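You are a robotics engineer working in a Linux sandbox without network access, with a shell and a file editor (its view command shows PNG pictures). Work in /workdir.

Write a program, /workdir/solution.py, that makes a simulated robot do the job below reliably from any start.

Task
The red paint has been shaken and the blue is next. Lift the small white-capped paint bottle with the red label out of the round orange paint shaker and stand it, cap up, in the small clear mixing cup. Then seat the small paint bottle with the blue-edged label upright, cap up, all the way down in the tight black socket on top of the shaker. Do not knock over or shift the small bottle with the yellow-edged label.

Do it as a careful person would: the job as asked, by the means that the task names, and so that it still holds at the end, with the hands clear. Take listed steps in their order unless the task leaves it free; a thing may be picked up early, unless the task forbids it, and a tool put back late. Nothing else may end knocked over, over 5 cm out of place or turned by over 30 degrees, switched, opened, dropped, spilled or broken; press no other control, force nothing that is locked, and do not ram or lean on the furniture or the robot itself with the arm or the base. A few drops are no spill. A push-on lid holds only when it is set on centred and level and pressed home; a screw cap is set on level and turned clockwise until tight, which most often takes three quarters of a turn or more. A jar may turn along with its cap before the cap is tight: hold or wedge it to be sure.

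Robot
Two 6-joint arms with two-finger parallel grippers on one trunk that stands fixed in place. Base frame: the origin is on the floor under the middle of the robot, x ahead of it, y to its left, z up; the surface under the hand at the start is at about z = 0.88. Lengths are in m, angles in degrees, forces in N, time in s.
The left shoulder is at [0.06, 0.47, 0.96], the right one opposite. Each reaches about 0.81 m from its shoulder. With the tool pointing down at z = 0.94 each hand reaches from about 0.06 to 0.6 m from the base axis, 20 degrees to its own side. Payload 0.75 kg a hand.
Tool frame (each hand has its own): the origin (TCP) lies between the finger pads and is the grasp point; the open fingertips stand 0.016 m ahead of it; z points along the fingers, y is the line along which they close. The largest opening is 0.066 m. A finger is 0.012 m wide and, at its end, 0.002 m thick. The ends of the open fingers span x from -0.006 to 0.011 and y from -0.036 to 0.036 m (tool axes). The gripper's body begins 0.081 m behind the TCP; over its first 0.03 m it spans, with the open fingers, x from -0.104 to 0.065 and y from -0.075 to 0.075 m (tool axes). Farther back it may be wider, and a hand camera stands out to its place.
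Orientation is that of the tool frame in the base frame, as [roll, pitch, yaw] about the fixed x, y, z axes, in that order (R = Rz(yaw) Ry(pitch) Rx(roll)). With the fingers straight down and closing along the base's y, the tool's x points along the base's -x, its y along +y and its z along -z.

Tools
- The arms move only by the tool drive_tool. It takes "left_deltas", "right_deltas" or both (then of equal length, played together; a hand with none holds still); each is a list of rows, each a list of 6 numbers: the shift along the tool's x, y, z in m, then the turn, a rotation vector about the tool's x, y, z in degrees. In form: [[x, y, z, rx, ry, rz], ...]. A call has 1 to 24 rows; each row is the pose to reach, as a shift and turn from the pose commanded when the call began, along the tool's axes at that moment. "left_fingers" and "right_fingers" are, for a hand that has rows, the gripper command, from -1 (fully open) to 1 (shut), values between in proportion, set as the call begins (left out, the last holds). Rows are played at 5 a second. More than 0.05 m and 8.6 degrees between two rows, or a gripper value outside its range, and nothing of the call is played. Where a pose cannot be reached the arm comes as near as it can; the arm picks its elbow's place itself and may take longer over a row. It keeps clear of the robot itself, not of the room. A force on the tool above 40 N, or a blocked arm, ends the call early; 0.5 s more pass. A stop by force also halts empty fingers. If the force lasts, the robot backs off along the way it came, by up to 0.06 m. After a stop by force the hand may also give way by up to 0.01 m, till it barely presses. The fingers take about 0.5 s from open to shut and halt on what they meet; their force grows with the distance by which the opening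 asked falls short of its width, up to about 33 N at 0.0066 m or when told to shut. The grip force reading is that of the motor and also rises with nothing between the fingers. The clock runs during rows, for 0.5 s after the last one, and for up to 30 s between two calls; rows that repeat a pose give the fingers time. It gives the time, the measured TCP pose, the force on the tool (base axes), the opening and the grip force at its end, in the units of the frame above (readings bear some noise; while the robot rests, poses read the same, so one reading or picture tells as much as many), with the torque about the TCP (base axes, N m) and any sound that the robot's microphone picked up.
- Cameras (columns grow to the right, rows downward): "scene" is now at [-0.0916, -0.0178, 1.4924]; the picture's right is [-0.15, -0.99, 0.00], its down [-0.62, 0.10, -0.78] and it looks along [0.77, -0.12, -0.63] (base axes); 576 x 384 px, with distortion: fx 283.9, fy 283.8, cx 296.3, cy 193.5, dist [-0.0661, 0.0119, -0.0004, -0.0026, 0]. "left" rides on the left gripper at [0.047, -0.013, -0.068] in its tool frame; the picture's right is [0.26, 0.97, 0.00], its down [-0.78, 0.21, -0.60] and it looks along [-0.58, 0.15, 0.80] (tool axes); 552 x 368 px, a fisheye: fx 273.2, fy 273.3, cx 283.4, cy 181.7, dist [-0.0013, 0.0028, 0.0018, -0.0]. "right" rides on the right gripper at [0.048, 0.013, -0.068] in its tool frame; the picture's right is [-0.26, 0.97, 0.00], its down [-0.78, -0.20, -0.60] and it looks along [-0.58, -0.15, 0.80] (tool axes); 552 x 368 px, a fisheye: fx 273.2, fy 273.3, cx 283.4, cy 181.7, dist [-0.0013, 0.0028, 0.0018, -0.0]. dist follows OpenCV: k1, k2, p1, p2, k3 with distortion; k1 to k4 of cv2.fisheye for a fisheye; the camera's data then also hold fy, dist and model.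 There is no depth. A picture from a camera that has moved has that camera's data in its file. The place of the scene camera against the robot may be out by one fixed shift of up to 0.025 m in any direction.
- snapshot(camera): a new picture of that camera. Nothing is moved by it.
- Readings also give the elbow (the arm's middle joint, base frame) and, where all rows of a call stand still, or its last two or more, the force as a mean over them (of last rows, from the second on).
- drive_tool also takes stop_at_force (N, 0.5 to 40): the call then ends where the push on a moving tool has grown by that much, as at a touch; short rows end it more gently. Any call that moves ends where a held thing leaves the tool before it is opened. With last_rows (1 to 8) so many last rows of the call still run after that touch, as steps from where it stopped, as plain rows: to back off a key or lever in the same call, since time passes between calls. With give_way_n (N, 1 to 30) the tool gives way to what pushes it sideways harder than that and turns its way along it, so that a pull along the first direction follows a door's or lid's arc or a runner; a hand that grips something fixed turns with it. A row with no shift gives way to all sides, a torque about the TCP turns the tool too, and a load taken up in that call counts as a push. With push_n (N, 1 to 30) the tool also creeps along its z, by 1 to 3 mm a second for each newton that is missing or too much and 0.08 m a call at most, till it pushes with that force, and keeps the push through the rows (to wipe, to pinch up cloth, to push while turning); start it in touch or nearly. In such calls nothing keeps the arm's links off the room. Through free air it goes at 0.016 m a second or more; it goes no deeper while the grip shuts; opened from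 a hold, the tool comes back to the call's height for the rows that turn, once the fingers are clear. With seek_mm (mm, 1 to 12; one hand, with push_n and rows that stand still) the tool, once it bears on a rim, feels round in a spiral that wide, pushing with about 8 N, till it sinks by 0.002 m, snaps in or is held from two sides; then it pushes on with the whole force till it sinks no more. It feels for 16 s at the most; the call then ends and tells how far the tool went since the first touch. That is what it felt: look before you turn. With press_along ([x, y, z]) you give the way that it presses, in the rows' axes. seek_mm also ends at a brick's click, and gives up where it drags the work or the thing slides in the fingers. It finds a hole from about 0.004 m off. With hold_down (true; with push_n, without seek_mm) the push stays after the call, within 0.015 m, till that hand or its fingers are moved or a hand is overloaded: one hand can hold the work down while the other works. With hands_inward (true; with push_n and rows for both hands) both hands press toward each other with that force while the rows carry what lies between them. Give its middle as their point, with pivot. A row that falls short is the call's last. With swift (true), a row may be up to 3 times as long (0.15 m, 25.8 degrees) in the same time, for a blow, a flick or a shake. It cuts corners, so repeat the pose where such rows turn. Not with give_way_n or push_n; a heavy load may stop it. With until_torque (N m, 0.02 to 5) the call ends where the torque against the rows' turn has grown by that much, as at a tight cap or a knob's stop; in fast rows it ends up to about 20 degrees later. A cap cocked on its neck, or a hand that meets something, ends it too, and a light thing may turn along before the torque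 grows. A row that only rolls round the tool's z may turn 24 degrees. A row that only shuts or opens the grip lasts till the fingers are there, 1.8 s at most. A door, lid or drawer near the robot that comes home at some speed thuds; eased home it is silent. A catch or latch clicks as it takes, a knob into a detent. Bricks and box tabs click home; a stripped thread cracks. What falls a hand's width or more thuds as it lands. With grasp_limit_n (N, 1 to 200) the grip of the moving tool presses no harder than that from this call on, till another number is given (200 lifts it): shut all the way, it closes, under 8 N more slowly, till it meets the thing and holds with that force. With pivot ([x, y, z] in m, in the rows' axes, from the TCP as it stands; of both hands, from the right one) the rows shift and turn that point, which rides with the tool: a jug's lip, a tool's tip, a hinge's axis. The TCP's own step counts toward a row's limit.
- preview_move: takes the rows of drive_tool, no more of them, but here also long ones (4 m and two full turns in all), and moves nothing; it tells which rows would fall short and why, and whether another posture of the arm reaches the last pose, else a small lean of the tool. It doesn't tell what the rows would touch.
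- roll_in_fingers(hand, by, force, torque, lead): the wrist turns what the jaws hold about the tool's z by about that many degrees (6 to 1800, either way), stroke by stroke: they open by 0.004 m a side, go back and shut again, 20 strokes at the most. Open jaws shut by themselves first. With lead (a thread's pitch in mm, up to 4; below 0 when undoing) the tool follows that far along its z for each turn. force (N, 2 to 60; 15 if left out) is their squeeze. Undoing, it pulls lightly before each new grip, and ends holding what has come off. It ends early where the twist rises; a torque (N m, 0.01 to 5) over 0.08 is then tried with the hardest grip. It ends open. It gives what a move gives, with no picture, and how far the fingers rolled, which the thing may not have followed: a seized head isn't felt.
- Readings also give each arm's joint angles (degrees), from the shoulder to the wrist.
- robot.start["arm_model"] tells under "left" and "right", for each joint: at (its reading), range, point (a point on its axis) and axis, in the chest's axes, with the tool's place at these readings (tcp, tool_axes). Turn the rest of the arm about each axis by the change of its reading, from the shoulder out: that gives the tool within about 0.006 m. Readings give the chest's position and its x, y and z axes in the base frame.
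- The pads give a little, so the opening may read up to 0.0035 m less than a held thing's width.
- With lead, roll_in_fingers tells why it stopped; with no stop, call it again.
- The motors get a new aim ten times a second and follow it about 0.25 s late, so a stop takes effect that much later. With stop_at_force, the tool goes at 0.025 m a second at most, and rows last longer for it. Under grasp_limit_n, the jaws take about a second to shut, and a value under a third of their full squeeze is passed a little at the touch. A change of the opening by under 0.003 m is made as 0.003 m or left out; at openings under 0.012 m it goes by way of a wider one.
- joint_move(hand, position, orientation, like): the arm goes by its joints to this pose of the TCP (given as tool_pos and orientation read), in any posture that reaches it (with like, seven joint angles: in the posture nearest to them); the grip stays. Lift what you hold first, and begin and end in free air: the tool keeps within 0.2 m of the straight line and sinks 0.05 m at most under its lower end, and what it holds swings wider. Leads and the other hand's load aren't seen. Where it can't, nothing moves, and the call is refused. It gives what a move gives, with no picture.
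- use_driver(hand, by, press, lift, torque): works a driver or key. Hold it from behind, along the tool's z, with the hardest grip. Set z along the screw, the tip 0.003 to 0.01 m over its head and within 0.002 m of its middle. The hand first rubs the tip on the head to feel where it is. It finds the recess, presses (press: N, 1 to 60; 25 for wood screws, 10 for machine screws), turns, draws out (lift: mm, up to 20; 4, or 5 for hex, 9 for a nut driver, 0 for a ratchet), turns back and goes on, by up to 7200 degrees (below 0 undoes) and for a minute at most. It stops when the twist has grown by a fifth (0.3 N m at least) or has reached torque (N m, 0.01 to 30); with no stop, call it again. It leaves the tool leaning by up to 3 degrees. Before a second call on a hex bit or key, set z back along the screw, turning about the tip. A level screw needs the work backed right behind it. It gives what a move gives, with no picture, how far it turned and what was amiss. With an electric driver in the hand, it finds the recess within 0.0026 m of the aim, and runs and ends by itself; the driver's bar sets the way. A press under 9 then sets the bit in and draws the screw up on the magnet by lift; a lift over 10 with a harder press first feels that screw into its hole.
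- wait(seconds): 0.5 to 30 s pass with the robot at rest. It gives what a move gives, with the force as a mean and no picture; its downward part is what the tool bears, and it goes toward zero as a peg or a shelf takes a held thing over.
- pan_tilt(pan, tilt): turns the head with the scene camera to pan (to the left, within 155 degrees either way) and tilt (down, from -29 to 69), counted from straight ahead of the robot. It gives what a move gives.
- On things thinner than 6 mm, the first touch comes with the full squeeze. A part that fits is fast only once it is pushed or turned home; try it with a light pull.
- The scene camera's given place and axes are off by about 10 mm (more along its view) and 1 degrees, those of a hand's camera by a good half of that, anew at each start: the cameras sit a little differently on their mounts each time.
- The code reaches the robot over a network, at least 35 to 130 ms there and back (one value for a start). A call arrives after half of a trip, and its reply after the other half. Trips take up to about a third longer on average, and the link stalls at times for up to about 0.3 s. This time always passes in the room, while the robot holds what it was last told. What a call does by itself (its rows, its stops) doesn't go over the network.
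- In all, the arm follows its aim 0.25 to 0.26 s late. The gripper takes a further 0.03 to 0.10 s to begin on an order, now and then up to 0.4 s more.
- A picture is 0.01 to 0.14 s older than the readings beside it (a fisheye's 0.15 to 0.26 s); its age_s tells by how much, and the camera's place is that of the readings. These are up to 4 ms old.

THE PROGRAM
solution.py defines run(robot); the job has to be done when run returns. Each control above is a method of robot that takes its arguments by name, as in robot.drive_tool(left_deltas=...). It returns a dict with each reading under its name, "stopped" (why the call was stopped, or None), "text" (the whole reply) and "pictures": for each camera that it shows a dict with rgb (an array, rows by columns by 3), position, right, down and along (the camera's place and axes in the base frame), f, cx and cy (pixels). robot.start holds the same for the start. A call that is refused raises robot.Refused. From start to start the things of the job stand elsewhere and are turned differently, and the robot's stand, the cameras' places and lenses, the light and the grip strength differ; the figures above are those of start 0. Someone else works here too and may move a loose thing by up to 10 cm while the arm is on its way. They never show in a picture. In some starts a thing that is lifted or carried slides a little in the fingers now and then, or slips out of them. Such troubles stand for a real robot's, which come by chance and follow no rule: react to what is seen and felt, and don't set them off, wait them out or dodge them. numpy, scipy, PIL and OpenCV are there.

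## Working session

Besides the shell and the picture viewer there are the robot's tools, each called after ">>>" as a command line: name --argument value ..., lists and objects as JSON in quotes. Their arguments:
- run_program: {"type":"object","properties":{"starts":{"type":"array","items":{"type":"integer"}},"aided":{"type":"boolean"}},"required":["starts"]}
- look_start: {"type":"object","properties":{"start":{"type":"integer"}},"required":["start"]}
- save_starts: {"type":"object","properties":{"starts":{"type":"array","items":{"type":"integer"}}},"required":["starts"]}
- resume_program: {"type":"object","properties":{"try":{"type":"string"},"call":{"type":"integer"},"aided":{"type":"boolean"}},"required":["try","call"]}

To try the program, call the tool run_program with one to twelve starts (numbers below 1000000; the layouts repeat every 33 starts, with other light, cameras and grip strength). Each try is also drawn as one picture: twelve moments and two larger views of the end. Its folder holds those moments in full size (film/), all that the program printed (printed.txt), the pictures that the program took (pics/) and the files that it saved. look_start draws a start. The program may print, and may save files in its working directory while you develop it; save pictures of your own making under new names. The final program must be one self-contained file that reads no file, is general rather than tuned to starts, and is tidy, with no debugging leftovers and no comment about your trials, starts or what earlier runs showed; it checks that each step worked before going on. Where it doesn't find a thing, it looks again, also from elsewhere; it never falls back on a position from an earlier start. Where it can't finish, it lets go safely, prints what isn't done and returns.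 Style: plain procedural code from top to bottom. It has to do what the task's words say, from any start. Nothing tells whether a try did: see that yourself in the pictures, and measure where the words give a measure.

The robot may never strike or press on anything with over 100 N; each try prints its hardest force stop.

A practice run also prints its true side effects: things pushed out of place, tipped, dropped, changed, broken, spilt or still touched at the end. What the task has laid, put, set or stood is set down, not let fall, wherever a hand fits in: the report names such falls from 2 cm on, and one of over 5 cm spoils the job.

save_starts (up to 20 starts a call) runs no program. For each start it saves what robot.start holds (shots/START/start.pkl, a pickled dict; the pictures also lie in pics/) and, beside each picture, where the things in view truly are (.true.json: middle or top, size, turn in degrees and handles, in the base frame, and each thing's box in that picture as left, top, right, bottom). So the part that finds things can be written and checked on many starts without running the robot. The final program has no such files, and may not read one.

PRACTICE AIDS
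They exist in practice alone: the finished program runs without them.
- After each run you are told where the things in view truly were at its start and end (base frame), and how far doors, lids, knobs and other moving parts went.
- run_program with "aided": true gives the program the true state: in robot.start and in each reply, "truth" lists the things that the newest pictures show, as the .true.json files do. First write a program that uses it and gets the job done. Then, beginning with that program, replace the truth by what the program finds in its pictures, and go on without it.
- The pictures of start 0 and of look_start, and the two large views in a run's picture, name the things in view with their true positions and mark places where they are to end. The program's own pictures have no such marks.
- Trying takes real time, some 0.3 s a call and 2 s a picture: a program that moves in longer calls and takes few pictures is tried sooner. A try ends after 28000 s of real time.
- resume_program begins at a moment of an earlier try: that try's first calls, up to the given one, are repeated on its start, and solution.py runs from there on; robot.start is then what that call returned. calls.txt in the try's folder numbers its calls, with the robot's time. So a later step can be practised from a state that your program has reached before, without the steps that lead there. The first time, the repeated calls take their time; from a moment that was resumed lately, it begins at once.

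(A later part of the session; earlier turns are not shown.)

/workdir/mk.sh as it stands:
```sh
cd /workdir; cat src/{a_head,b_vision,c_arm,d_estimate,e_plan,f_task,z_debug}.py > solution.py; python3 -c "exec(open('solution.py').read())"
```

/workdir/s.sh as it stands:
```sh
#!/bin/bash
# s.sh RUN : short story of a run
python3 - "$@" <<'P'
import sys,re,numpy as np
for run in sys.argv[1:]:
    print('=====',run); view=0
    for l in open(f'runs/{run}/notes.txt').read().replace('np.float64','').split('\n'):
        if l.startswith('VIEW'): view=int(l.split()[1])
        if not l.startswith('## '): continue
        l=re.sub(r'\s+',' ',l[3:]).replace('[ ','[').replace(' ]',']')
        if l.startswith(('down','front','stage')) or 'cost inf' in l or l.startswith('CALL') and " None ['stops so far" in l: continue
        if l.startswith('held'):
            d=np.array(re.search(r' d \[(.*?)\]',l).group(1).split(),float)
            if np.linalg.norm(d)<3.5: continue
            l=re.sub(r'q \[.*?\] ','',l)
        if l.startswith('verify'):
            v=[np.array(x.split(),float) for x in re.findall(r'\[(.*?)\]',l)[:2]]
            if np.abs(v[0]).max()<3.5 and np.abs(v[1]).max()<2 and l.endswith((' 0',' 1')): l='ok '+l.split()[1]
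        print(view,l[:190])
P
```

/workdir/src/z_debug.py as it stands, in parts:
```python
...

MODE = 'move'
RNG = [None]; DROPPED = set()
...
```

```bash
cd /workdir && ./s.sh 018_start18 018_start22 018_start23
```

```text
===== 018_start18
4 FAKE cup [0.015 -0.047 0.]
4 plan red right cost 0.7 of 26 1 pitch 50 hang 0.071 swing 0 from [0.474 -0.045 0.951] [0. 0. 1.] to cup [0.36 0.09 0.88] [0. 0. 1.]
7 pick red miss [-0.9 0.5 -0.3] gap 0.0158 shifted [0.1 -0.6 -1.] TRUE [0.48, -0.051, 0.988] tilt 1 [0.474 -0.045 0.988]
8 held [50.1 0.1 65.7] d [7.6 -0.9 8.6] [49.5 -0.1] world [0.4742 -0.0484 0.974] [0.4 1.2] TRUE [0.48, -0.053, 1.011] tilt 1
8 MOVED cup [-15. 45. 0.]
15 ok red
16 ok red
18 FAKE blue [-0.012 0.047 0.]
18 plan blue right cost 0.2 of 34 1 pitch 55 hang 0.071 swing 0 from [0.349 -0. 0.88] [0. 0. 1.] to shaker [0.48 -0.05 0.95] [0. 0. 1.]
18 MOVED blue [12. -47. 0.]
19 TROUBLE the blue bottle is not where it was
21 plan blue right cost 1.9 of 34 1 pitch 58 hang 0.071 swing 20 from [0.36 -0.046 0.88] [0. 0. 1.] to shaker [0.48 -0.05 0.95] [0. 0. 1.]
21 MOVED cup [3. 7. 0.]
24 pick blue miss [0.8 -0.3 0.7] gap 0.0158 shifted [-0.5 0.1 0.] TRUE [0.364, -0.049, 0.917] tilt 0 [0.36 -0.046 0.917]
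29 ok blue
30 ok blue
===== 018_start22
4 FAKE cup [0.01 0.037 0.]
4 plan red right cost 0.0 of 21 1 pitch 60 hang 0.071 swing 0 from [0.484 -0.099 0.951] [0. 0. 1.] to cup [0.37 0.04 0.88] [0. 0. 1.]
7 pick red miss [0.3 -0.1 2.3] gap 0.0159 shifted [0.3 -0.1 0.6] TRUE [0.48, -0.1, 0.988] tilt 0 [0.485 -0.099 0.988]
8 held [40.6 1.1 79.2] d [8.9 1. 17.8] [60.8 -0.8] world [0.4862 -0.0984 0.9675] [-0.1 -0.4] TRUE [0.481, -0.1, 1.005] tilt 0
8 MOVED cup [-10. -36. 0.]
15 ok red
16 ok red
18 FAKE blue [-0.026 0.017 0.]
18 plan blue right cost 0.1 of 34 1 pitch 63 hang 0.071 swing 0 from [0.344 -0.081 0.88] [0. 0. 1.] to shaker [0.49 -0.1 0.95] [0. 0. 1.]
18 MOVED blue [26. -17. 0.]
19 TROUBLE the blue bottle is not where it was
21 plan blue right cost 1.4 of 31 1 pitch 63 hang 0.071 swing 20 from [0.37 -0.098 0.88] [0. 0. 1.] to shaker [0.49 -0.1 0.95] [0. 0. 1.]
24 pick blue miss [1. 0.6 0.] gap 0.0159 shifted [-0.2 -0.3 0.1] TRUE [0.364, -0.1, 0.917] tilt 1 [0.37 -0.098 0.917]
29 ok blue
30 ok blue
===== 018_start23
4 FAKE cup [0.034 -0.069 0.]
4 plan red right cost 0.0 of 17 1 pitch 63 hang 0.071 swing 0 from [0.485 -0.152 0.951] [0. 0. 1.] to cup [0.39 -0.05 0.88] [0. 0. 1.]
7 pick red miss [0.1 0.5 0.7] gap 0.0156 shifted [0.1 -0.1 0.2] TRUE [0.48, -0.15, 0.988] tilt 0 [0.486 -0.153 0.988]
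8 MOVED cup [-34. 68. 0.]
15 verify red [1.6 3.8 -0.9] [0.2 0.5] TRUE [0.349, 0.019, 0.921] tilt 0
16 ok red
18 FAKE blue [-0.015 0.053 0.]
18 plan blue right cost 0.0 of 32 1 pitch 63 hang 0.071 swing 0 from [0.356 -0.099 0.88] [0. 0. 1.] to shaker [0.49 -0.15 0.95] [0. 0. 1.]
18 MOVED blue [15. -53. 0.]
19 TROUBLE the blue bottle is not where it was
21 plan blue right cost 1.5 of 26 1 pitch 68 hang 0.072 swing 20 from [0.37 -0.152 0.88] [0. 0. 1.] to shaker [0.49 -0.15 0.95] [0. 0. 1.]
24 pick blue miss [-0.6 0.5 0.8] gap 0.0156 shifted [0.5 -0.2 0.2] TRUE [0.366, -0.15, 0.917] tilt 0 [0.37 -0.151 0.917]
29 ok blue
30 ok blue
```

```bash
cd /workdir && sed -i "s/^MODE = 'move'/MODE = ''/" src/z_debug.py && bash mk.sh && grep -n "^MODE" solution.py
```

```text
1642:MODE = ''
```

>>> run_program --starts '[60,61,62,64,65,35,57,63]'

```text
start 60: the program ran to its end; ended at 195 s after 128 calls; force stops 0; side effects: none; picture: runs/019_start60/film.png
truly, at the start (base frame, m): paint bottle middle [0.48, -0.05, 0.988], turned 90.0 degrees; funnel cup top [0.366, 0.088, 0.884], turned 82.0 degrees; paint bottle middle [0.365, -0.05, 0.917], turned -90.0 degrees; vortex cup top [0.48, -0.05, 0.951], turned -90.0 degrees; paint bottle middle [0.365, -0.11, 0.917], turned -90.0 degrees; red paint can nozzle middle [0.45, 0.105, 1.07], slid to -0.0 (shut 0.0, open 0.003); primer can nozzle middle [0.45, 0.19, 1.07], slid to -0.0 (shut 0.0, open 0.003); paint bottle cap middle [0.365, -0.11, 0.946], turned -90.0 degrees; paint bottle cap middle [0.365, -0.05, 0.946], turned -90.0 degrees; red paint can middle [0.45, 0.105, 0.97], turned -90.0 degrees; mixing cup middle [0.366, 0.088, 0.905], turned 82.0 degrees; paint bottle cap middle [0.48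, -0.05, 1.017], turned 90.0 degrees; primer can middle [0.45, 0.19, 0.97], turned -90.0 degrees; soap mould pattern middle [0.39, -0.2, 0.891], turned -90.0 degrees; paint shaker cup middle [0.48, -0.05, 0.952], slid to -0.0 (shut 0.0, open 0.004); paint shaker middle [0.48, -0.05, 0.911], turned -90.0 degrees
truly, at the end (base frame, m): paint bottle middle [0.368, 0.09, 0.921], turned 106.0 degrees; funnel cup top [0.366, 0.088, 0.884], turned 82.0 degrees; paint bottle middle [0.48, -0.05, 0.988], turned -119.0 degrees; vortex cup top [0.48, -0.05, 0.951], turned -90.0 degrees; paint bottle middle [0.365, -0.11, 0.917], turned -90.0 degrees; spray booth power switch middle [0.413, 0.305, 1.242], turned to -9.0 degrees (shut -9.0, open 9.0); vacuum former power switch middle [0.431, -0.33, 0.93], turned to -9.0 degrees (shut -9.0, open 9.0); vacuum former vacuum switch middle [0.431, -0.51, 0.93], turned to -9.0 degrees (shut -9.0, open 9.0); primer can nozzle middle [0.45, 0.19, 1.07], slid to -0.0 (shut 0.0, open 0.003); vacuum former frame middle [0.525, -0.42, 0.999], slid to -0.0 (shut 0.0, open 0.195); vacuum former clamp ring middle [0.552, -0.448, 1.006], turned to -0.0 degrees (shut 0.0, open 92.0); vacuum former middle [0.57, -0.42, 1.085], turned -90.0 degrees; primer can middle [0.45, 0.19, 0.97], turned -90.0 degrees; soap mould pattern middle [0.39, -0.2, 0.891], turned -90.0 degrees; styrene sheet middle [0.57, -0.42, 1.29], turned -90.0 degrees; styrene sheet middle [0.57, -0.42, 1.291], turned -87.0 degrees
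truly, parts that move: red paint can nozzle slides from 0 (shut) to 3 (open) mm: -0 at the start, -0 to -0 on the way, -0 at the end; primer can nozzle slides from 0 (shut) to 3 (open) mm: -0 at the start, -0 to -0 on the way, -0 at the end; paint shaker cup slides from 0 (shut) to 4 (open) mm: -0 at the start, -0 to 0.2 on the way, -0 at the end; vacuum former power switch turns from -9 (shut) to 9 (open) degrees: -9 at the start, -9 to -9 on the way, -9 at the end; vacuum former vacuum switch turns from -9 (shut) to 9 (open) degrees: -9 at the start, -9 to -9 on the way, -9 at the end; vacuum former frame slides from 0 (shut) to 195 (open) mm: -0 at the start, -0 to -0 on the way, -0 at the end; vacuum former clamp ring turns from 0 (shut) to 92 (open) degrees: -0 at the start, -0 to -0 on the way, -0 at the end; spray booth power switch turns from -9 (shut) to 9 (open) degrees: -9 at the start, -9 to -9 on the way, -9 at the end

start 61: the program ran to its end; ended at 194 s after 125 calls; force stops 0; side effects: none; picture: runs/019_start61/film.png
truly, at the start (base frame, m): paint bottle middle [0.53, -0.15, 0.988], turned 90.0 degrees; funnel cup top [0.399, 0.02, 0.884], turned -159.0 degrees; paint bottle middle [0.415, -0.15, 0.917], turned -90.0 degrees; vortex cup top [0.53, -0.15, 0.951], turned -90.0 degrees; paint bottle middle [0.415, -0.21, 0.917], turned -90.0 degrees; paint bottle cap middle [0.415, -0.21, 0.946], turned -90.0 degrees; paint bottle cap middle [0.415, -0.15, 0.946], turned -90.0 degrees; paint bottle cap middle [0.53, -0.15, 1.017], turned 90.0 degrees; desk sign blank middle [0.59, 0.4, 0.954], turned -90.0 degrees; spray booth power switch middle [0.463, 0.205, 1.242], turned to -9.0 degrees (shut -9.0, open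 9.0); soap mould pattern middle [0.44, -0.3, 0.891], turned -90.0 degrees; red paint can nozzle middle [0.5, 0.005, 1.07], slid to -0.0 (shut 0.0, open 0.003); paint shaker cup middle [0.53, -0.15, 0.952], slid to -0.0 (shut 0.0, open 0.004); spray booth turntable middle [0.59, 0.4, 0.891], turned to 0.0 degrees (shut 0.0, open 360.0); paint shaker middle [0.53, -0.15, 0.911], turned -90.0 degrees; mixing cup middle [0.399, 0.02, 0.905], turned -159.0 degrees
truly, at the end (base frame, m): paint bottle middle [0.398, 0.02, 0.921], turned 111.0 degrees; funnel cup top [0.399, 0.02, 0.884], turned -159.0 degrees; paint bottle middle [0.53, -0.15, 0.988], turned -134.0 degrees; vortex cup top [0.53, -0.15, 0.951], turned -90.0 degrees; paint bottle middle [0.415, -0.21, 0.917], turned -90.0 degrees; spray booth power switch middle [0.463, 0.205, 1.242], turned to -9.0 degrees (shut -9.0, open 9.0); vacuum former power switch middle [0.481, -0.43, 0.93], turned to -9.0 degrees (shut -9.0, open 9.0); paint bottle cap middle [0.415, -0.21, 0.946], turned -90.0 degrees; soap mould pattern middle [0.44, -0.3, 0.891], turned -90.0 degrees; vacuum former vacuum switch middle [0.481, -0.61, 0.93], turned to -9.0 degrees (shut -9.0, open 9.0); vacuum former frame middle [0.575, -0.52, 0.999], slid to -0.0 (shut 0.0, open 0.195); desk sign blank middle [0.59, 0.4, 0.954], turned -90.0 degrees; paint bottle cap middle [0.53, -0.15, 1.017], turned -134.0 degrees; vacuum former clamp ring middle [0.602, -0.548, 1.006], turned to -0.0 degrees (shut 0.0, open 92.0); vacuum former middle [0.62, -0.52, 1.085], turned -90.0 degrees; primer can nozzle middle [0.5, 0.09, 1.07], slid to -0.0 (shut 0.0, open 0.003)
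truly, parts that move: spray booth power switch turns from -9 (shut) to 9 (open) degrees: -9 at the start, -9 to -9 on the way, -9 at the end; red paint can nozzle slides from 0 (shut) to 3 (open) mm: -0 at the start, -0 to -0 on the way, -0 at the end; paint shaker cup slides from 0 (shut) to 4 (open) mm: -0 at the start, -0 to 3.2 on the way, -0 at the end; spray booth turntable turns from 0 (shut) to 360 (open) degrees: 0 at the start, 0 to 0 on the way, 0 at the end; vacuum former power switch turns from -9 (shut) to 9 (open) degrees: -9 at the start, -9 to -9 on the way, -9 at the end; primer can nozzle slides from 0 (shut) to 3 (open) mm: -0 at the start, -0 to -0 on the way, -0 at the end; vacuum former vacuum switch turns from -9 (shut) to 9 (open) degrees: -9 at the start, -9 to -9 on the way, -9 at the end; vacuum former frame slides from 0 (shut) to 195 (open) mm: -0 at the start, -0 to -0 on the way, -0 at the end

start 62: the program ran to its end; ended at 191 s after 125 calls; force stops 0; side effects: none; picture: runs/019_start62/film.png
truly, at the start (base frame, m): paint bottle middle [0.53, -0.1, 0.988], turned 90.0 degrees; funnel cup top [0.413, -0.031, 0.884], turned -58.0 degrees; paint bottle middle [0.415, -0.1, 0.917], turned -90.0 degrees; vortex cup top [0.53, -0.1, 0.951], turned -90.0 degrees; paint bottle middle [0.415, -0.16, 0.917], turned -90.0 degrees; red paint can nozzle middle [0.5, 0.055, 1.07], slid to -0.0 (shut 0.0, open 0.003); primer can nozzle middle [0.5, 0.14, 1.07], slid to -0.0 (shut 0.0, open 0.003); paint bottle cap middle [0.415, -0.16, 0.946], turned -90.0 degrees; paint bottle cap middle [0.415, -0.1, 0.946], turned -90.0 degrees; red paint can middle [0.5, 0.055, 0.97], turned -90.0 degrees; mixing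 cup middle [0.413, -0.031, 0.905], turned -58.0 degrees; primer can middle [0.5, 0.14, 0.97], turned -90.0 degrees; spray booth power switch middle [0.462, 0.255, 1.242], turned to -9.0 degrees (shut -9.0, open 9.0); soap mould pattern middle [0.44, -0.25, 0.891], turned -90.0 degrees; paint bottle cap middle [0.53, -0.1, 1.017], turned 90.0 degrees; vacuum former power switch middle [0.481, -0.38, 0.93], turned to -9.0 degrees (shut -9.0, open 9.0)
truly, at the end (base frame, m): paint bottle middle [0.414, -0.028, 0.921], turned 113.0 degrees; funnel cup top [0.413, -0.031, 0.884], turned -58.0 degrees; paint bottle middle [0.53, -0.1, 0.988], turned -128.0 degrees; vortex cup top [0.53, -0.1, 0.951], turned -90.0 degrees; paint bottle middle [0.415, -0.16, 0.917], turned -90.0 degrees; spray booth power switch middle [0.462, 0.255, 1.242], turned to -9.0 degrees (shut -9.0, open 9.0); vacuum former power switch middle [0.481, -0.38, 0.93], turned to -9.0 degrees (shut -9.0, open 9.0); vacuum former vacuum switch middle [0.481, -0.56, 0.93], turned to -9.0 degrees (shut -9.0, open 9.0); soap mould pattern middle [0.44, -0.25, 0.891], turned -90.0 degrees; paint bottle cap middle [0.415, -0.16, 0.946], turned -90.0 degrees; vacuum former frame middle [0.575, -0.47, 0.999], slid to -0.0 (shut 0.0, open 0.195); primer can nozzle middle [0.5, 0.14, 1.07], slid to -0.0 (shut 0.0, open 0.003); vacuum former clamp ring middle [0.602, -0.498, 1.006], turned to -0.0 degrees (shut 0.0, open 92.0); vacuum former middle [0.62, -0.47, 1.085], turned -90.0 degrees; desk sign blank middle [0.59, 0.45, 0.954], turned -90.0 degrees; styrene sheet middle [0.62, -0.47, 1.29], turned -90.0 degrees
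truly, parts that move: red paint can nozzle slides from 0 (shut) to 3 (open) mm: -0 at the start, -0 to -0 on the way, -0 at the end; primer can nozzle slides from 0 (shut) to 3 (open) mm: -0 at the start, -0 to -0 on the way, -0 at the end; spray booth power switch turns from -9 (shut) to 9 (open) degrees: -9 at the start, -9 to -9 on the way, -9 at the end; vacuum former power switch turns from -9 (shut) to 9 (open) degrees: -9 at the start, -9 to -9 on the way, -9 at the end; paint shaker cup slides from 0 (shut) to 4 (open) mm: -0 at the start, -0 to -0 on the way, -0 at the end; vacuum former vacuum switch turns from -9 (shut) to 9 (open) degrees: -9 at the start, -9 to -9 on the way, -9 at the end; vacuum former frame slides from 0 (shut) to 195 (open) mm: -0 at the start, -0 to -0 on the way, -0 at the end; vacuum former clamp ring turns from 0 (shut) to 92 (open) degrees: -0 at the start, -0 to -0 on the way, -0 at the end

start 64: the program ran to its end; ended at 199 s after 125 calls; force stops 0; side effects: none; picture: runs/019_start64/film.png
truly, at the start (base frame, m): paint bottle middle [0.53, -0.1, 0.988], turned 90.0 degrees; funnel cup top [0.397, 0.05, 0.884], turned -136.0 degrees; paint bottle middle [0.415, -0.1, 0.917], turned -90.0 degrees; vortex cup top [0.53, -0.1, 0.951], turned -90.0 degrees; paint bottle middle [0.415, -0.16, 0.917], turned -90.0 degrees; paint bottle cap middle [0.415, -0.16, 0.946], turned -90.0 degrees; red paint can nozzle middle [0.5, 0.055, 1.07], slid to -0.0 (shut 0.0, open 0.003); primer can nozzle middle [0.5, 0.14, 1.07], slid to -0.0 (shut 0.0, open 0.003); paint bottle cap middle [0.415, -0.1, 0.946], turned -90.0 degrees; mixing cup middle [0.397, 0.05, 0.905], turned -136.0 degrees; paint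 bottle cap middle [0.53, -0.1, 1.017], turned 90.0 degrees; red paint can middle [0.5, 0.055, 0.97], turned -90.0 degrees; spray booth power switch middle [0.463, 0.255, 1.242], turned to -9.0 degrees (shut -9.0, open 9.0); primer can middle [0.5, 0.14, 0.97], turned -90.0 degrees; soap mould pattern middle [0.44, -0.25, 0.891], turned -90.0 degrees; paint shaker cup middle [0.53, -0.1, 0.952], slid to -0.0 (shut 0.0, open 0.004)
truly, at the end (base frame, m): paint bottle middle [0.4, 0.052, 0.921], turned 109.0 degrees; funnel cup top [0.397, 0.05, 0.884], turned -136.0 degrees; paint bottle middle [0.53, -0.1, 0.988], turned -128.0 degrees; vortex cup top [0.53, -0.1, 0.951], turned -90.0 degrees; paint bottle middle [0.415, -0.16, 0.917], turned -90.0 degrees; spray booth power switch middle [0.463, 0.255, 1.242], turned to -9.0 degrees (shut -9.0, open 9.0); vacuum former power switch middle [0.481, -0.38, 0.93], turned to -9.0 degrees (shut -9.0, open 9.0); vacuum former vacuum switch middle [0.481, -0.56, 0.93], turned to -9.0 degrees (shut -9.0, open 9.0); soap mould pattern middle [0.44, -0.25, 0.891], turned -90.0 degrees; paint bottle cap middle [0.415, -0.16, 0.946], turned -90.0 degrees; vacuum former frame middle [0.575, -0.47, 0.999], slid to -0.0 (shut 0.0, open 0.195); primer can nozzle middle [0.5, 0.14, 1.07], slid to -0.0 (shut 0.0, open 0.003); vacuum former clamp ring middle [0.602, -0.498, 1.006], turned to -0.0 degrees (shut 0.0, open 92.0); vacuum former middle [0.62, -0.47, 1.085], turned -90.0 degrees; desk sign blank middle [0.59, 0.45, 0.954], turned -90.0 degrees; primer can middle [0.5, 0.14, 0.97], turned -90.0 degrees
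truly, parts that move: red paint can nozzle slides from 0 (shut) to 3 (open) mm: -0 at the start, -0 to -0 on the way, -0 at the end; primer can nozzle slides from 0 (shut) to 3 (open) mm: -0 at the start, -0 to -0 on the way, -0 at the end; spray booth power switch turns from -9 (shut) to 9 (open) degrees: -9 at the start, -9 to -9 on the way, -9 at the end; paint shaker cup slides from 0 (shut) to 4 (open) mm: -0 at the start, -0 to 0.6 on the way, -0 at the end; vacuum former power switch turns from -9 (shut) to 9 (open) degrees: -9 at the start, -9 to -9 on the way, -9 at the end; vacuum former vacuum switch turns from -9 (shut) to 9 (open) degrees: -9 at the start, -9 to -9 on the way, -9 at the end; vacuum former frame slides from 0 (shut) to 195 (open) mm: -0 at the start, -0 to -0 on the way, -0 at the end; vacuum former clamp ring turns from 0 (shut) to 92 (open) degrees: -0 at the start, -0 to -0 on the way, -0 at the end

start 65: the program ran to its end; ended at 201 s after 130 calls; force stops 0; side effects: none; picture: runs/019_start65/film.png
truly, at the start (base frame, m): paint bottle middle [0.48, -0.1, 0.988], turned 90.0 degrees; funnel cup top [0.356, -0.028, 0.884], turned 163.0 degrees; paint bottle middle [0.365, -0.1, 0.917], turned -90.0 degrees; vortex cup top [0.48, -0.1, 0.951], turned -90.0 degrees; paint bottle middle [0.365, -0.16, 0.917], turned -90.0 degrees; red paint can nozzle middle [0.45, 0.055, 1.07], slid to -0.0 (shut 0.0, open 0.003); primer can nozzle middle [0.45, 0.14, 1.07], slid to -0.0 (shut 0.0, open 0.003); red paint can middle [0.45, 0.055, 0.97], turned -90.0 degrees; paint bottle cap middle [0.365, -0.16, 0.946], turned -90.0 degrees; primer can middle [0.45, 0.14, 0.97], turned -90.0 degrees; mixing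 cup middle [0.356, -0.028, 0.905], turned 163.0 degrees; paint bottle cap middle [0.365, -0.1, 0.946], turned -90.0 degrees; spray booth power switch middle [0.413, 0.255, 1.242], turned to -9.0 degrees (shut -9.0, open 9.0); paint bottle cap middle [0.48, -0.1, 1.017], turned 90.0 degrees; soap mould pattern middle [0.39, -0.25, 0.891], turned -90.0 degrees; paint shaker cup middle [0.48, -0.1, 0.952], slid to -0.0 (shut 0.0, open 0.004)
truly, at the end (base frame, m): paint bottle middle [0.358, -0.025, 0.921], turned 106.0 degrees; funnel cup top [0.356, -0.028, 0.884], turned 162.0 degrees; paint bottle middle [0.48, -0.1, 0.988], turned -116.0 degrees; vortex cup top [0.48, -0.1, 0.951], turned -90.0 degrees; paint bottle middle [0.365, -0.16, 0.917], turned -90.0 degrees; spray booth power switch middle [0.413, 0.255, 1.242], turned to -9.0 degrees (shut -9.0, open 9.0); vacuum former power switch middle [0.431, -0.38, 0.93], turned to -9.0 degrees (shut -9.0, open 9.0); vacuum former vacuum switch middle [0.431, -0.56, 0.93], turned to -9.0 degrees (shut -9.0, open 9.0); vacuum former frame middle [0.525, -0.47, 0.999], slid to -0.0 (shut 0.0, open 0.195); soap mould pattern middle [0.39, -0.25, 0.891], turned -90.0 degrees; paint bottle cap middle [0.365, -0.16, 0.946], turned -90.0 degrees; primer can nozzle middle [0.45, 0.14, 1.07], slid to -0.0 (shut 0.0, open 0.003); vacuum former clamp ring middle [0.552, -0.498, 1.006], turned to -0.0 degrees (shut 0.0, open 92.0); vacuum former middle [0.57, -0.47, 1.085], turned -90.0 degrees; styrene sheet middle [0.57, -0.47, 1.29], turned -90.0 degrees; styrene sheet middle [0.57, -0.47, 1.291], turned -87.0 degrees
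truly, parts that move: red paint can nozzle slides from 0 (shut) to 3 (open) mm: -0 at the start, -0 to -0 on the way, -0 at the end; primer can nozzle slides from 0 (shut) to 3 (open) mm: -0 at the start, -0 to -0 on the way, -0 at the end; spray booth power switch turns from -9 (shut) to 9 (open) degrees: -9 at the start, -9 to -9 on the way, -9 at the end; paint shaker cup slides from 0 (shut) to 4 (open) mm: -0 at the start, -0 to 2.4 on the way, -0 at the end; vacuum former power switch turns from -9 (shut) to 9 (open) degrees: -9 at the start, -9 to -9 on the way, -9 at the end; vacuum former vacuum switch turns from -9 (shut) to 9 (open) degrees: -9 at the start, -9 to -9 on the way, -9 at the end; vacuum former frame slides from 0 (shut) to 195 (open) mm: -0 at the start, -0 to -0 on the way, -0 at the end; vacuum former clamp ring turns from 0 (shut) to 92 (open) degrees: -0 at the start, -0 to -0 on the way, -0 at the end

start 35: the program ran to its end; ended at 324 s after 189 calls; force stops 0; side effects: none; picture: runs/019_start35/film.png
truly, at the start (base frame, m): paint bottle middle [0.53, -0.1, 0.988], turned 90.0 degrees; funnel cup top [0.415, 0.154, 0.884], turned -32.0 degrees; paint bottle middle [0.415, -0.1, 0.917], turned -90.0 degrees; vortex cup top [0.53, -0.1, 0.951], turned -90.0 degrees; paint bottle middle [0.415, -0.16, 0.917], turned -90.0 degrees; red paint can nozzle middle [0.5, 0.055, 1.07], slid to -0.0 (shut 0.0, open 0.003); primer can nozzle middle [0.5, 0.14, 1.07], slid to -0.0 (shut 0.0, open 0.003); red paint can middle [0.5, 0.055, 0.97], turned -90.0 degrees; spray booth power switch middle [0.463, 0.255, 1.242], turned to -9.0 degrees (shut -9.0, open 9.0); mixing cup middle [0.415, 0.154, 0.905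], turned -32.0 degrees; primer can middle [0.5, 0.14, 0.97], turned -90.0 degrees; paint bottle cap middle [0.415, -0.1, 0.946], turned -90.0 degrees; paint bottle cap middle [0.53, -0.1, 1.017], turned 90.0 degrees; paint bottle cap middle [0.415, -0.16, 0.946], turned -90.0 degrees; filament dryer start button middle [0.24, -0.932, 0.914], slid to -0.0 (shut 0.0, open 0.003); vacuum former vacuum switch middle [0.48, -0.562, 0.93], turned to -9.0 degrees (shut -9.0, open 9.0)
truly, at the end (base frame, m): paint bottle middle [0.417, 0.15, 0.921], turned 113.0 degrees; funnel cup top [0.415, 0.154, 0.884], turned -32.0 degrees; paint bottle middle [0.53, -0.1, 0.988], turned -125.0 degrees; vortex cup top [0.53, -0.1, 0.951], turned -90.0 degrees; paint bottle middle [0.415, -0.16, 0.917], turned -90.0 degrees; spray booth power switch middle [0.463, 0.255, 1.242], turned to -9.0 degrees (shut -9.0, open 9.0); vacuum former power switch middle [0.479, -0.382, 0.93], turned to -9.0 degrees (shut -9.0, open 9.0); vacuum former vacuum switch middle [0.48, -0.562, 0.93], turned to -9.0 degrees (shut -9.0, open 9.0); paint bottle cap middle [0.417, 0.15, 0.95], turned 113.0 degrees; paint bottle cap middle [0.415, -0.16, 0.946], turned -90.0 degrees; soap mould pattern middle [0.44, -0.25, 0.891], turned -90.0 degrees; primer can nozzle middle [0.5, 0.14, 1.07], slid to -0.0 (shut 0.0, open 0.003); vacuum former frame middle [0.574, -0.471, 0.999], slid to -0.0 (shut 0.0, open 0.195); mixing cup middle [0.415, 0.154, 0.905], turned -32.0 degrees; vacuum former clamp ring middle [0.601, -0.499, 1.006], turned to -0.0 degrees (shut 0.0, open 92.0); desk sign blank middle [0.59, 0.45, 0.954], turned -90.0 degrees
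truly, parts that move: red paint can nozzle slides from 0 (shut) to 3 (open) mm: -0 at the start, -0 to -0 on the way, -0 at the end; primer can nozzle slides from 0 (shut) to 3 (open) mm: -0 at the start, -0 to -0 on the way, -0 at the end; spray booth power switch turns from -9 (shut) to 9 (open) degrees: -9 at the start, -9 to -9 on the way, -9 at the end; filament dryer start button slides from 0 (shut) to 3 (open) mm: -0 at the start, -0 to -0 on the way, -0 at the end; vacuum former vacuum switch turns from -9 (shut) to 9 (open) degrees: -9 at the start, -9 to -9 on the way, -9 at the end; vacuum former power switch turns from -9 (shut) to 9 (open) degrees: -9 at the start, -9 to -9 on the way, -9 at the end; paint shaker cup slides from 0 (shut) to 4 (open) mm: -0 at the start, -0 to 1.7 on the way, -0 at the end; vacuum former frame slides from 0 (shut) to 195 (open) mm: -0 at the start, -0 to -0 on the way, -0 at the end

start 57: the program ran to its end; ended at 308 s after 180 calls; force stops 0; side effects: none; picture: runs/019_start57/film.png
truly, at the start (base frame, m): paint bottle middle [0.53, -0.05, 0.988], turned 90.0 degrees; funnel cup top [0.394, 0.163, 0.884], turned -90.0 degrees; paint bottle middle [0.415, -0.05, 0.917], turned -90.0 degrees; vortex cup top [0.53, -0.05, 0.951], turned -90.0 degrees; paint bottle middle [0.415, -0.11, 0.917], turned -90.0 degrees; red paint can nozzle middle [0.5, 0.105, 1.07], slid to -0.0 (shut 0.0, open 0.003); primer can nozzle middle [0.5, 0.19, 1.07], slid to -0.0 (shut 0.0, open 0.003); mixing cup middle [0.394, 0.163, 0.905], turned -90.0 degrees; paint bottle cap middle [0.415, -0.05, 0.946], turned -90.0 degrees; red paint can middle [0.5, 0.105, 0.97], turned -90.0 degrees; spray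 booth power switch middle [0.463, 0.305, 1.242], turned to -9.0 degrees (shut -9.0, open 9.0); primer can middle [0.5, 0.19, 0.97], turned -90.0 degrees; filament dryer start button middle [0.24, -0.882, 0.914], slid to -0.0 (shut 0.0, open 0.003); paint bottle cap middle [0.415, -0.11, 0.946], turned -90.0 degrees; paint bottle cap middle [0.53, -0.05, 1.017], turned 90.0 degrees; vacuum former vacuum switch middle [0.481, -0.51, 0.93], turned to -9.0 degrees (shut -9.0, open 9.0)
truly, at the end (base frame, m): paint bottle middle [0.395, 0.162, 0.921], turned 123.0 degrees; funnel cup top [0.394, 0.163, 0.884], turned -90.0 degrees; paint bottle middle [0.53, -0.05, 0.988], turned -131.0 degrees; vortex cup top [0.53, -0.05, 0.951], turned -90.0 degrees; paint bottle middle [0.415, -0.11, 0.917], turned -90.0 degrees; spray booth power switch middle [0.463, 0.305, 1.242], turned to -9.0 degrees (shut -9.0, open 9.0); vacuum former power switch middle [0.481, -0.33, 0.93], turned to -9.0 degrees (shut -9.0, open 9.0); vacuum former vacuum switch middle [0.481, -0.51, 0.93], turned to -9.0 degrees (shut -9.0, open 9.0); paint bottle cap middle [0.395, 0.162, 0.95], turned 123.0 degrees; primer can nozzle middle [0.5, 0.19, 1.07], slid to -0.0 (shut 0.0, open 0.003); mixing cup middle [0.394, 0.163, 0.905], turned -90.0 degrees; vacuum former frame middle [0.575, -0.42, 0.999], slid to -0.0 (shut 0.0, open 0.195); soap mould pattern middle [0.44, -0.2, 0.891], turned -90.0 degrees; primer can middle [0.5, 0.19, 0.97], turned -90.0 degrees; paint bottle cap middle [0.415, -0.11, 0.946], turned -90.0 degrees; vacuum former clamp ring middle [0.602, -0.448, 1.006], turned to -0.0 degrees (shut 0.0, open 92.0)
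truly, parts that move: red paint can nozzle slides from 0 (shut) to 3 (open) mm: -0 at the start, -0 to -0 on the way, -0 at the end; primer can nozzle slides from 0 (shut) to 3 (open) mm: -0 at the start, -0 to -0 on the way, -0 at the end; spray booth power switch turns from -9 (shut) to 9 (open) degrees: -9 at the start, -9 to -9 on the way, -9 at the end; filament dryer start button slides from 0 (shut) to 3 (open) mm: -0 at the start, -0 to -0 on the way, -0 at the end; vacuum former vacuum switch turns from -9 (shut) to 9 (open) degrees: -9 at the start, -9 to -9 on the way, -9 at the end; paint shaker cup slides from 0 (shut) to 4 (open) mm: -0 at the start, -0 to 1.1 on the way, -0 at the end; vacuum former power switch turns from -9 (shut) to 9 (open) degrees: -9 at the start, -9 to -9 on the way, -9 at the end; vacuum former frame slides from 0 (shut) to 195 (open) mm: -0 at the start, -0 to -0 on the way, -0 at the end

start 63: the program ran to its end; ended at 200 s after 130 calls; force stops 0; side effects: none; picture: runs/019_start63/film.png
truly, at the start (base frame, m): paint bottle middle [0.58, -0.05, 0.988], turned 90.0 degrees; funnel cup top [0.45, 0.09, 0.884], turned -114.0 degrees; paint bottle middle [0.465, -0.05, 0.917], turned -90.0 degrees; vortex cup top [0.58, -0.05, 0.951], turned -90.0 degrees; paint bottle middle [0.465, -0.11, 0.917], turned -90.0 degrees; paint bottle cap middle [0.465, -0.11, 0.946], turned -90.0 degrees; paint bottle cap middle [0.465, -0.05, 0.946], turned -90.0 degrees; red paint can nozzle middle [0.55, 0.105, 1.07], slid to -0.0 (shut 0.0, open 0.003); mixing cup middle [0.45, 0.09, 0.905], turned -114.0 degrees; primer can nozzle middle [0.55, 0.19, 1.07], slid to -0.0 (shut 0.0, open 0.003);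 red paint can middle [0.55, 0.105, 0.97], turned -90.0 degrees; spray booth power switch middle [0.513, 0.305, 1.242], turned to -9.0 degrees (shut -9.0, open 9.0); paint bottle cap middle [0.58, -0.05, 1.017], turned 90.0 degrees; primer can middle [0.55, 0.19, 0.97], turned -90.0 degrees; soap mould pattern middle [0.49, -0.2, 0.891], turned -90.0 degrees; paint shaker cup middle [0.58, -0.05, 0.952], slid to -0.0 (shut 0.0, open 0.004)
truly, at the end (base frame, m): paint bottle middle [0.452, 0.093, 0.921], turned 96.0 degrees; funnel cup top [0.45, 0.09, 0.884], turned -114.0 degrees; paint bottle middle [0.58, -0.05, 0.988], turned -87.0 degrees; vortex cup top [0.58, -0.05, 0.951], turned -90.0 degrees; paint bottle middle [0.465, -0.11, 0.917], turned -90.0 degrees; spray booth power switch middle [0.513, 0.305, 1.242], turned to -9.0 degrees (shut -9.0, open 9.0); vacuum former power switch middle [0.531, -0.33, 0.93], turned to -9.0 degrees (shut -9.0, open 9.0); vacuum former vacuum switch middle [0.531, -0.51, 0.93], turned to -9.0 degrees (shut -9.0, open 9.0); primer can nozzle middle [0.55, 0.19, 1.07], slid to -0.0 (shut 0.0, open 0.003); soap mould pattern middle [0.49, -0.2, 0.891], turned -90.0 degrees; paint bottle cap middle [0.465, -0.11, 0.946], turned -90.0 degrees; paint bottle cap middle [0.452, 0.093, 0.95], turned 96.0 degrees; vacuum former frame middle [0.625, -0.42, 0.999], slid to -0.0 (shut 0.0, open 0.195); primer can middle [0.55, 0.19, 0.97], turned -90.0 degrees
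truly, parts that move: red paint can nozzle slides from 0 (shut) to 3 (open) mm: -0 at the start, -0 to -0 on the way, -0 at the end; primer can nozzle slides from 0 (shut) to 3 (open) mm: -0 at the start, -0 to -0 on the way, -0 at the end; spray booth power switch turns from -9 (shut) to 9 (open) degrees: -9 at the start, -9 to -9 on the way, -9 at the end; paint shaker cup slides from 0 (shut) to 4 (open) mm: -0 at the start, -0 to 0.1 on the way, -0 at the end; vacuum former power switch turns from -9 (shut) to 9 (open) degrees: -9 at the start, -9 to -9 on the way, -9 at the end; vacuum former vacuum switch turns from -9 (shut) to 9 (open) degrees: -9 at the start, -9 to -9 on the way, -9 at the end; vacuum former frame slides from 0 (shut) to 195 (open) mm: -0 at the start, -0 to -0 on the way, -0 at the end; paint shaker drive slides from -3 (shut) to 3 (open) mm: 0 at the start, 0 to 0 on the way, 0 at the end
```

```bash
cd /workdir && ./s.sh 019_start{60,61,62,64,65,35,57,63} | grep -v '^[0-9]* ok\|pick' | cut -c1-150
```

```text
===== 019_start60
4 plan red right cost 0.7 of 26 1 pitch 50 hang 0.071 swing 0 from [0.474 -0.044 0.951] [0. 0. 1.] to cup [0.36 0.09 0.88] [0. 0. 1.]
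14 verify red [1.4 1.6 -0.4] [0.5 0.8] 
15 verify red [1.7 2.8 -0.8] [1.1 0.2] 
17 plan blue right cost 0.9 of 34 1 pitch 58 hang 0.071 swing 20 from [0.361 -0.045 0.88] [0. 0. 1.] to shaker [0.48 -0.04 0.95] [0. 0. 1.]
25 verify blue [-0.2 -0.9 0.3] [-0.3 0.] 
26 verify blue [-0.2 -0.3 -0.3] [0.3 0.2] 
===== 019_start61
4 plan red right cost 0.1 of 17 1 pitch 58 hang 0.071 swing 0 from [0.53 -0.144 0.951] [0. 0. 1.] to cup [0.4 0.03 0.88] [0. 0. 1.]
14 verify red [-2.3 -0.1 0.1] [0.5 0.] 
15 verify red [-2. 0.4 0.] [0.6 -0.2] 
17 plan blue right cost 0.9 of 24 1 pitch 60 hang 0.071 swing 30 from [0.416 -0.144 0.88] [0. 0. 1.] to shaker [0.53 -0.14 0.95] [0. 0. 1.]
25 verify blue [-0.4 -0.2 1.4] [-0.4 -0.2] 
26 verify blue [-0.4 -0.2 0.5] [-0.6 0.3] 
===== 019_start62
4 plan red right cost 0.3 of 18 1 pitch 58 hang 0.071 swing 0 from [0.524 -0.097 0.951] [0. 0. 1.] to cup [0.41 -0.03 0.88] [0. 0. 1.]
14 verify red [0.6 2. -0.2] [0.8 0.4] 
15 verify red [1.2 2.6 0.3] [-0.4 -0.3] 
17 plan blue right cost 1.2 of 29 1 pitch 55 hang 0.071 swing 30 from [0.411 -0.096 0.88] [0. 0. 1.] to shaker [0.53 -0.1 0.95] [0. 0. 1.]
25 verify blue [0.1 -0.2 0.4] [-0.4 -0.5] 
26 verify blue [0.6 -0.6 -0.2] [-0.8 0.1] 
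===== 019_start64
4 plan red right cost 0.3 of 18 1 pitch 53 hang 0.071 swing 0 from [0.525 -0.095 0.951] [0. 0. 1.] to cup [0.39 0.05 0.88] [0. 0. 1.]
14 verify red [3.3 2.8 -1.6] [0.1 0.6] 
15 verify red [2.7 2. -0.5] [0.7 -0.2] 
17 plan blue right cost 1.2 of 29 1 pitch 55 hang 0.071 swing 30 from [0.411 -0.096 0.88] [0. 0. 1.] to shaker [0.53 -0.1 0.95] [0. 0. 1.]
25 verify blue [0.2 -0.2 0.5] [-0.1 0.1] 
26 verify blue [0.5 -0.2 -0.3] [0. 0.4] 
===== 019_start65
4 plan red right cost 0.0 of 23 1 pitch 63 hang 0.071 swing 0 from [0.466 -0.093 0.951] [0. 0. 1.] to cup [0.34 -0.02 0.88] [0. 0. 1.]
14 verify red [2.1 3.7 -0.9] [0.2 0.2] 
15 verify red [1.7 2.9 0.1] [0.3 -0.] 
17 plan blue right cost 0.3 of 32 1 pitch 65 hang 0.072 swing 20 from [0.352 -0.094 0.88] [0. 0. 1.] to shaker [0.47 -0.09 0.95] [0. 0. 1.]
25 verify blue [-0.5 -0.9 0.7] [0.1 0.1] 
26 verify blue [0.2 -0.5 -0.8] [-0. 0.3] 
===== 019_start35
4 plan red right cost 4.8 of 15 9 pitch 55 hang 0.071 swing 0 from [0.536 -0.096 0.951] [0. 0. 1.] to bench [0.43 0.01 0.88] [0. 0. 1.]
13 plan red left cost 2.5 of 34 1 pitch 55 hang 0.071 swing 20 from [0.431 0.014 0.88] [0. 0. 1.] to cup [0.42 0.16 0.88] [0. 0. 1.]
25 verify red [0.4 -2.6 1.4] [-0.5 -0.1] 
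26 verify red [0.1 -1. 1.6] [-1.3 2.3] 
28 plan blue right cost 1.5 of 28 1 pitch 55 hang 0.071 swing 30 from [0.422 -0.098 0.88] [0. 0. 1.] to shaker [0.54 -0.1 0.95] [0. 0. 1.]
36 verify blue [-0.1 0.2 0.1] [0.1 0.4] 
37 verify blue [0. -0.3 -0.3] [0.6 0.5] 
===== 019_start57
4 plan red right cost 5.0 of 19 7 pitch 50 hang 0.071 swing 0 from [0.529 -0.049 0.951] [0. 0. 1.] to bench [0.4 0.04 0.88] [0. 0. 1.]
13 plan red left cost 2.0 of 34 1 pitch 63 hang 0.071 swing 0 from [0.402 0.042 0.88] [0. 0. 1.] to cup [0.39 0.16 0.88] [0. 0. 1.]
25 verify red [0.5 -0.5 1.1] [-0.4 0.] 
25 MOVED can 22 [4. -12. 0.]
26 verify red [0.8 -0.2 0.8] [0.5 -0.9] 
28 plan blue right cost 2.9 of 33 1 pitch 50 hang 0.071 swing 30 from [0.415 -0.049 0.88] [0. 0. 1.] to shaker [0.53 -0.05 0.95] [0. 0. 1.]
33 held [44.4 0.2 60.4] d [2.4 -0. 4.4] [50.9 -0.4] world [0.531 -0.0509 0.979] [0.1 -0.2] 
36 verify blue [0. -1. -0.4] [0.6 0.4] 
37 verify blue [-0.3 -0.9 -0.5] [1. 0.8] 
===== 019_start63
4 plan red right cost 2.5 of 9 1 pitch 40 hang 0.070 swing 0 from [0.586 -0.052 0.951] [0. 0. 1.] to cup [0.46 0.09 0.88] [0. 0. 1.]
14 verify red [1.6 1.4 -0.2] [0.2 0.9] 
15 verify red [-1.5 0.9 1.3] [1.1 0.5] 
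17 plan blue right cost 2.8 of 29 1 pitch 38 hang 0.070 swing -30 from [0.471 -0.051 0.88] [0. 0. 1.] to shaker [0.59 -0.05 0.95] [0. 0. 1.]
25 verify blue [0.7 -0.1 -0.2] [-0.9 0.4] 
26 verify blue [0.3 0. -1.1] [0.2 0.7] 
```

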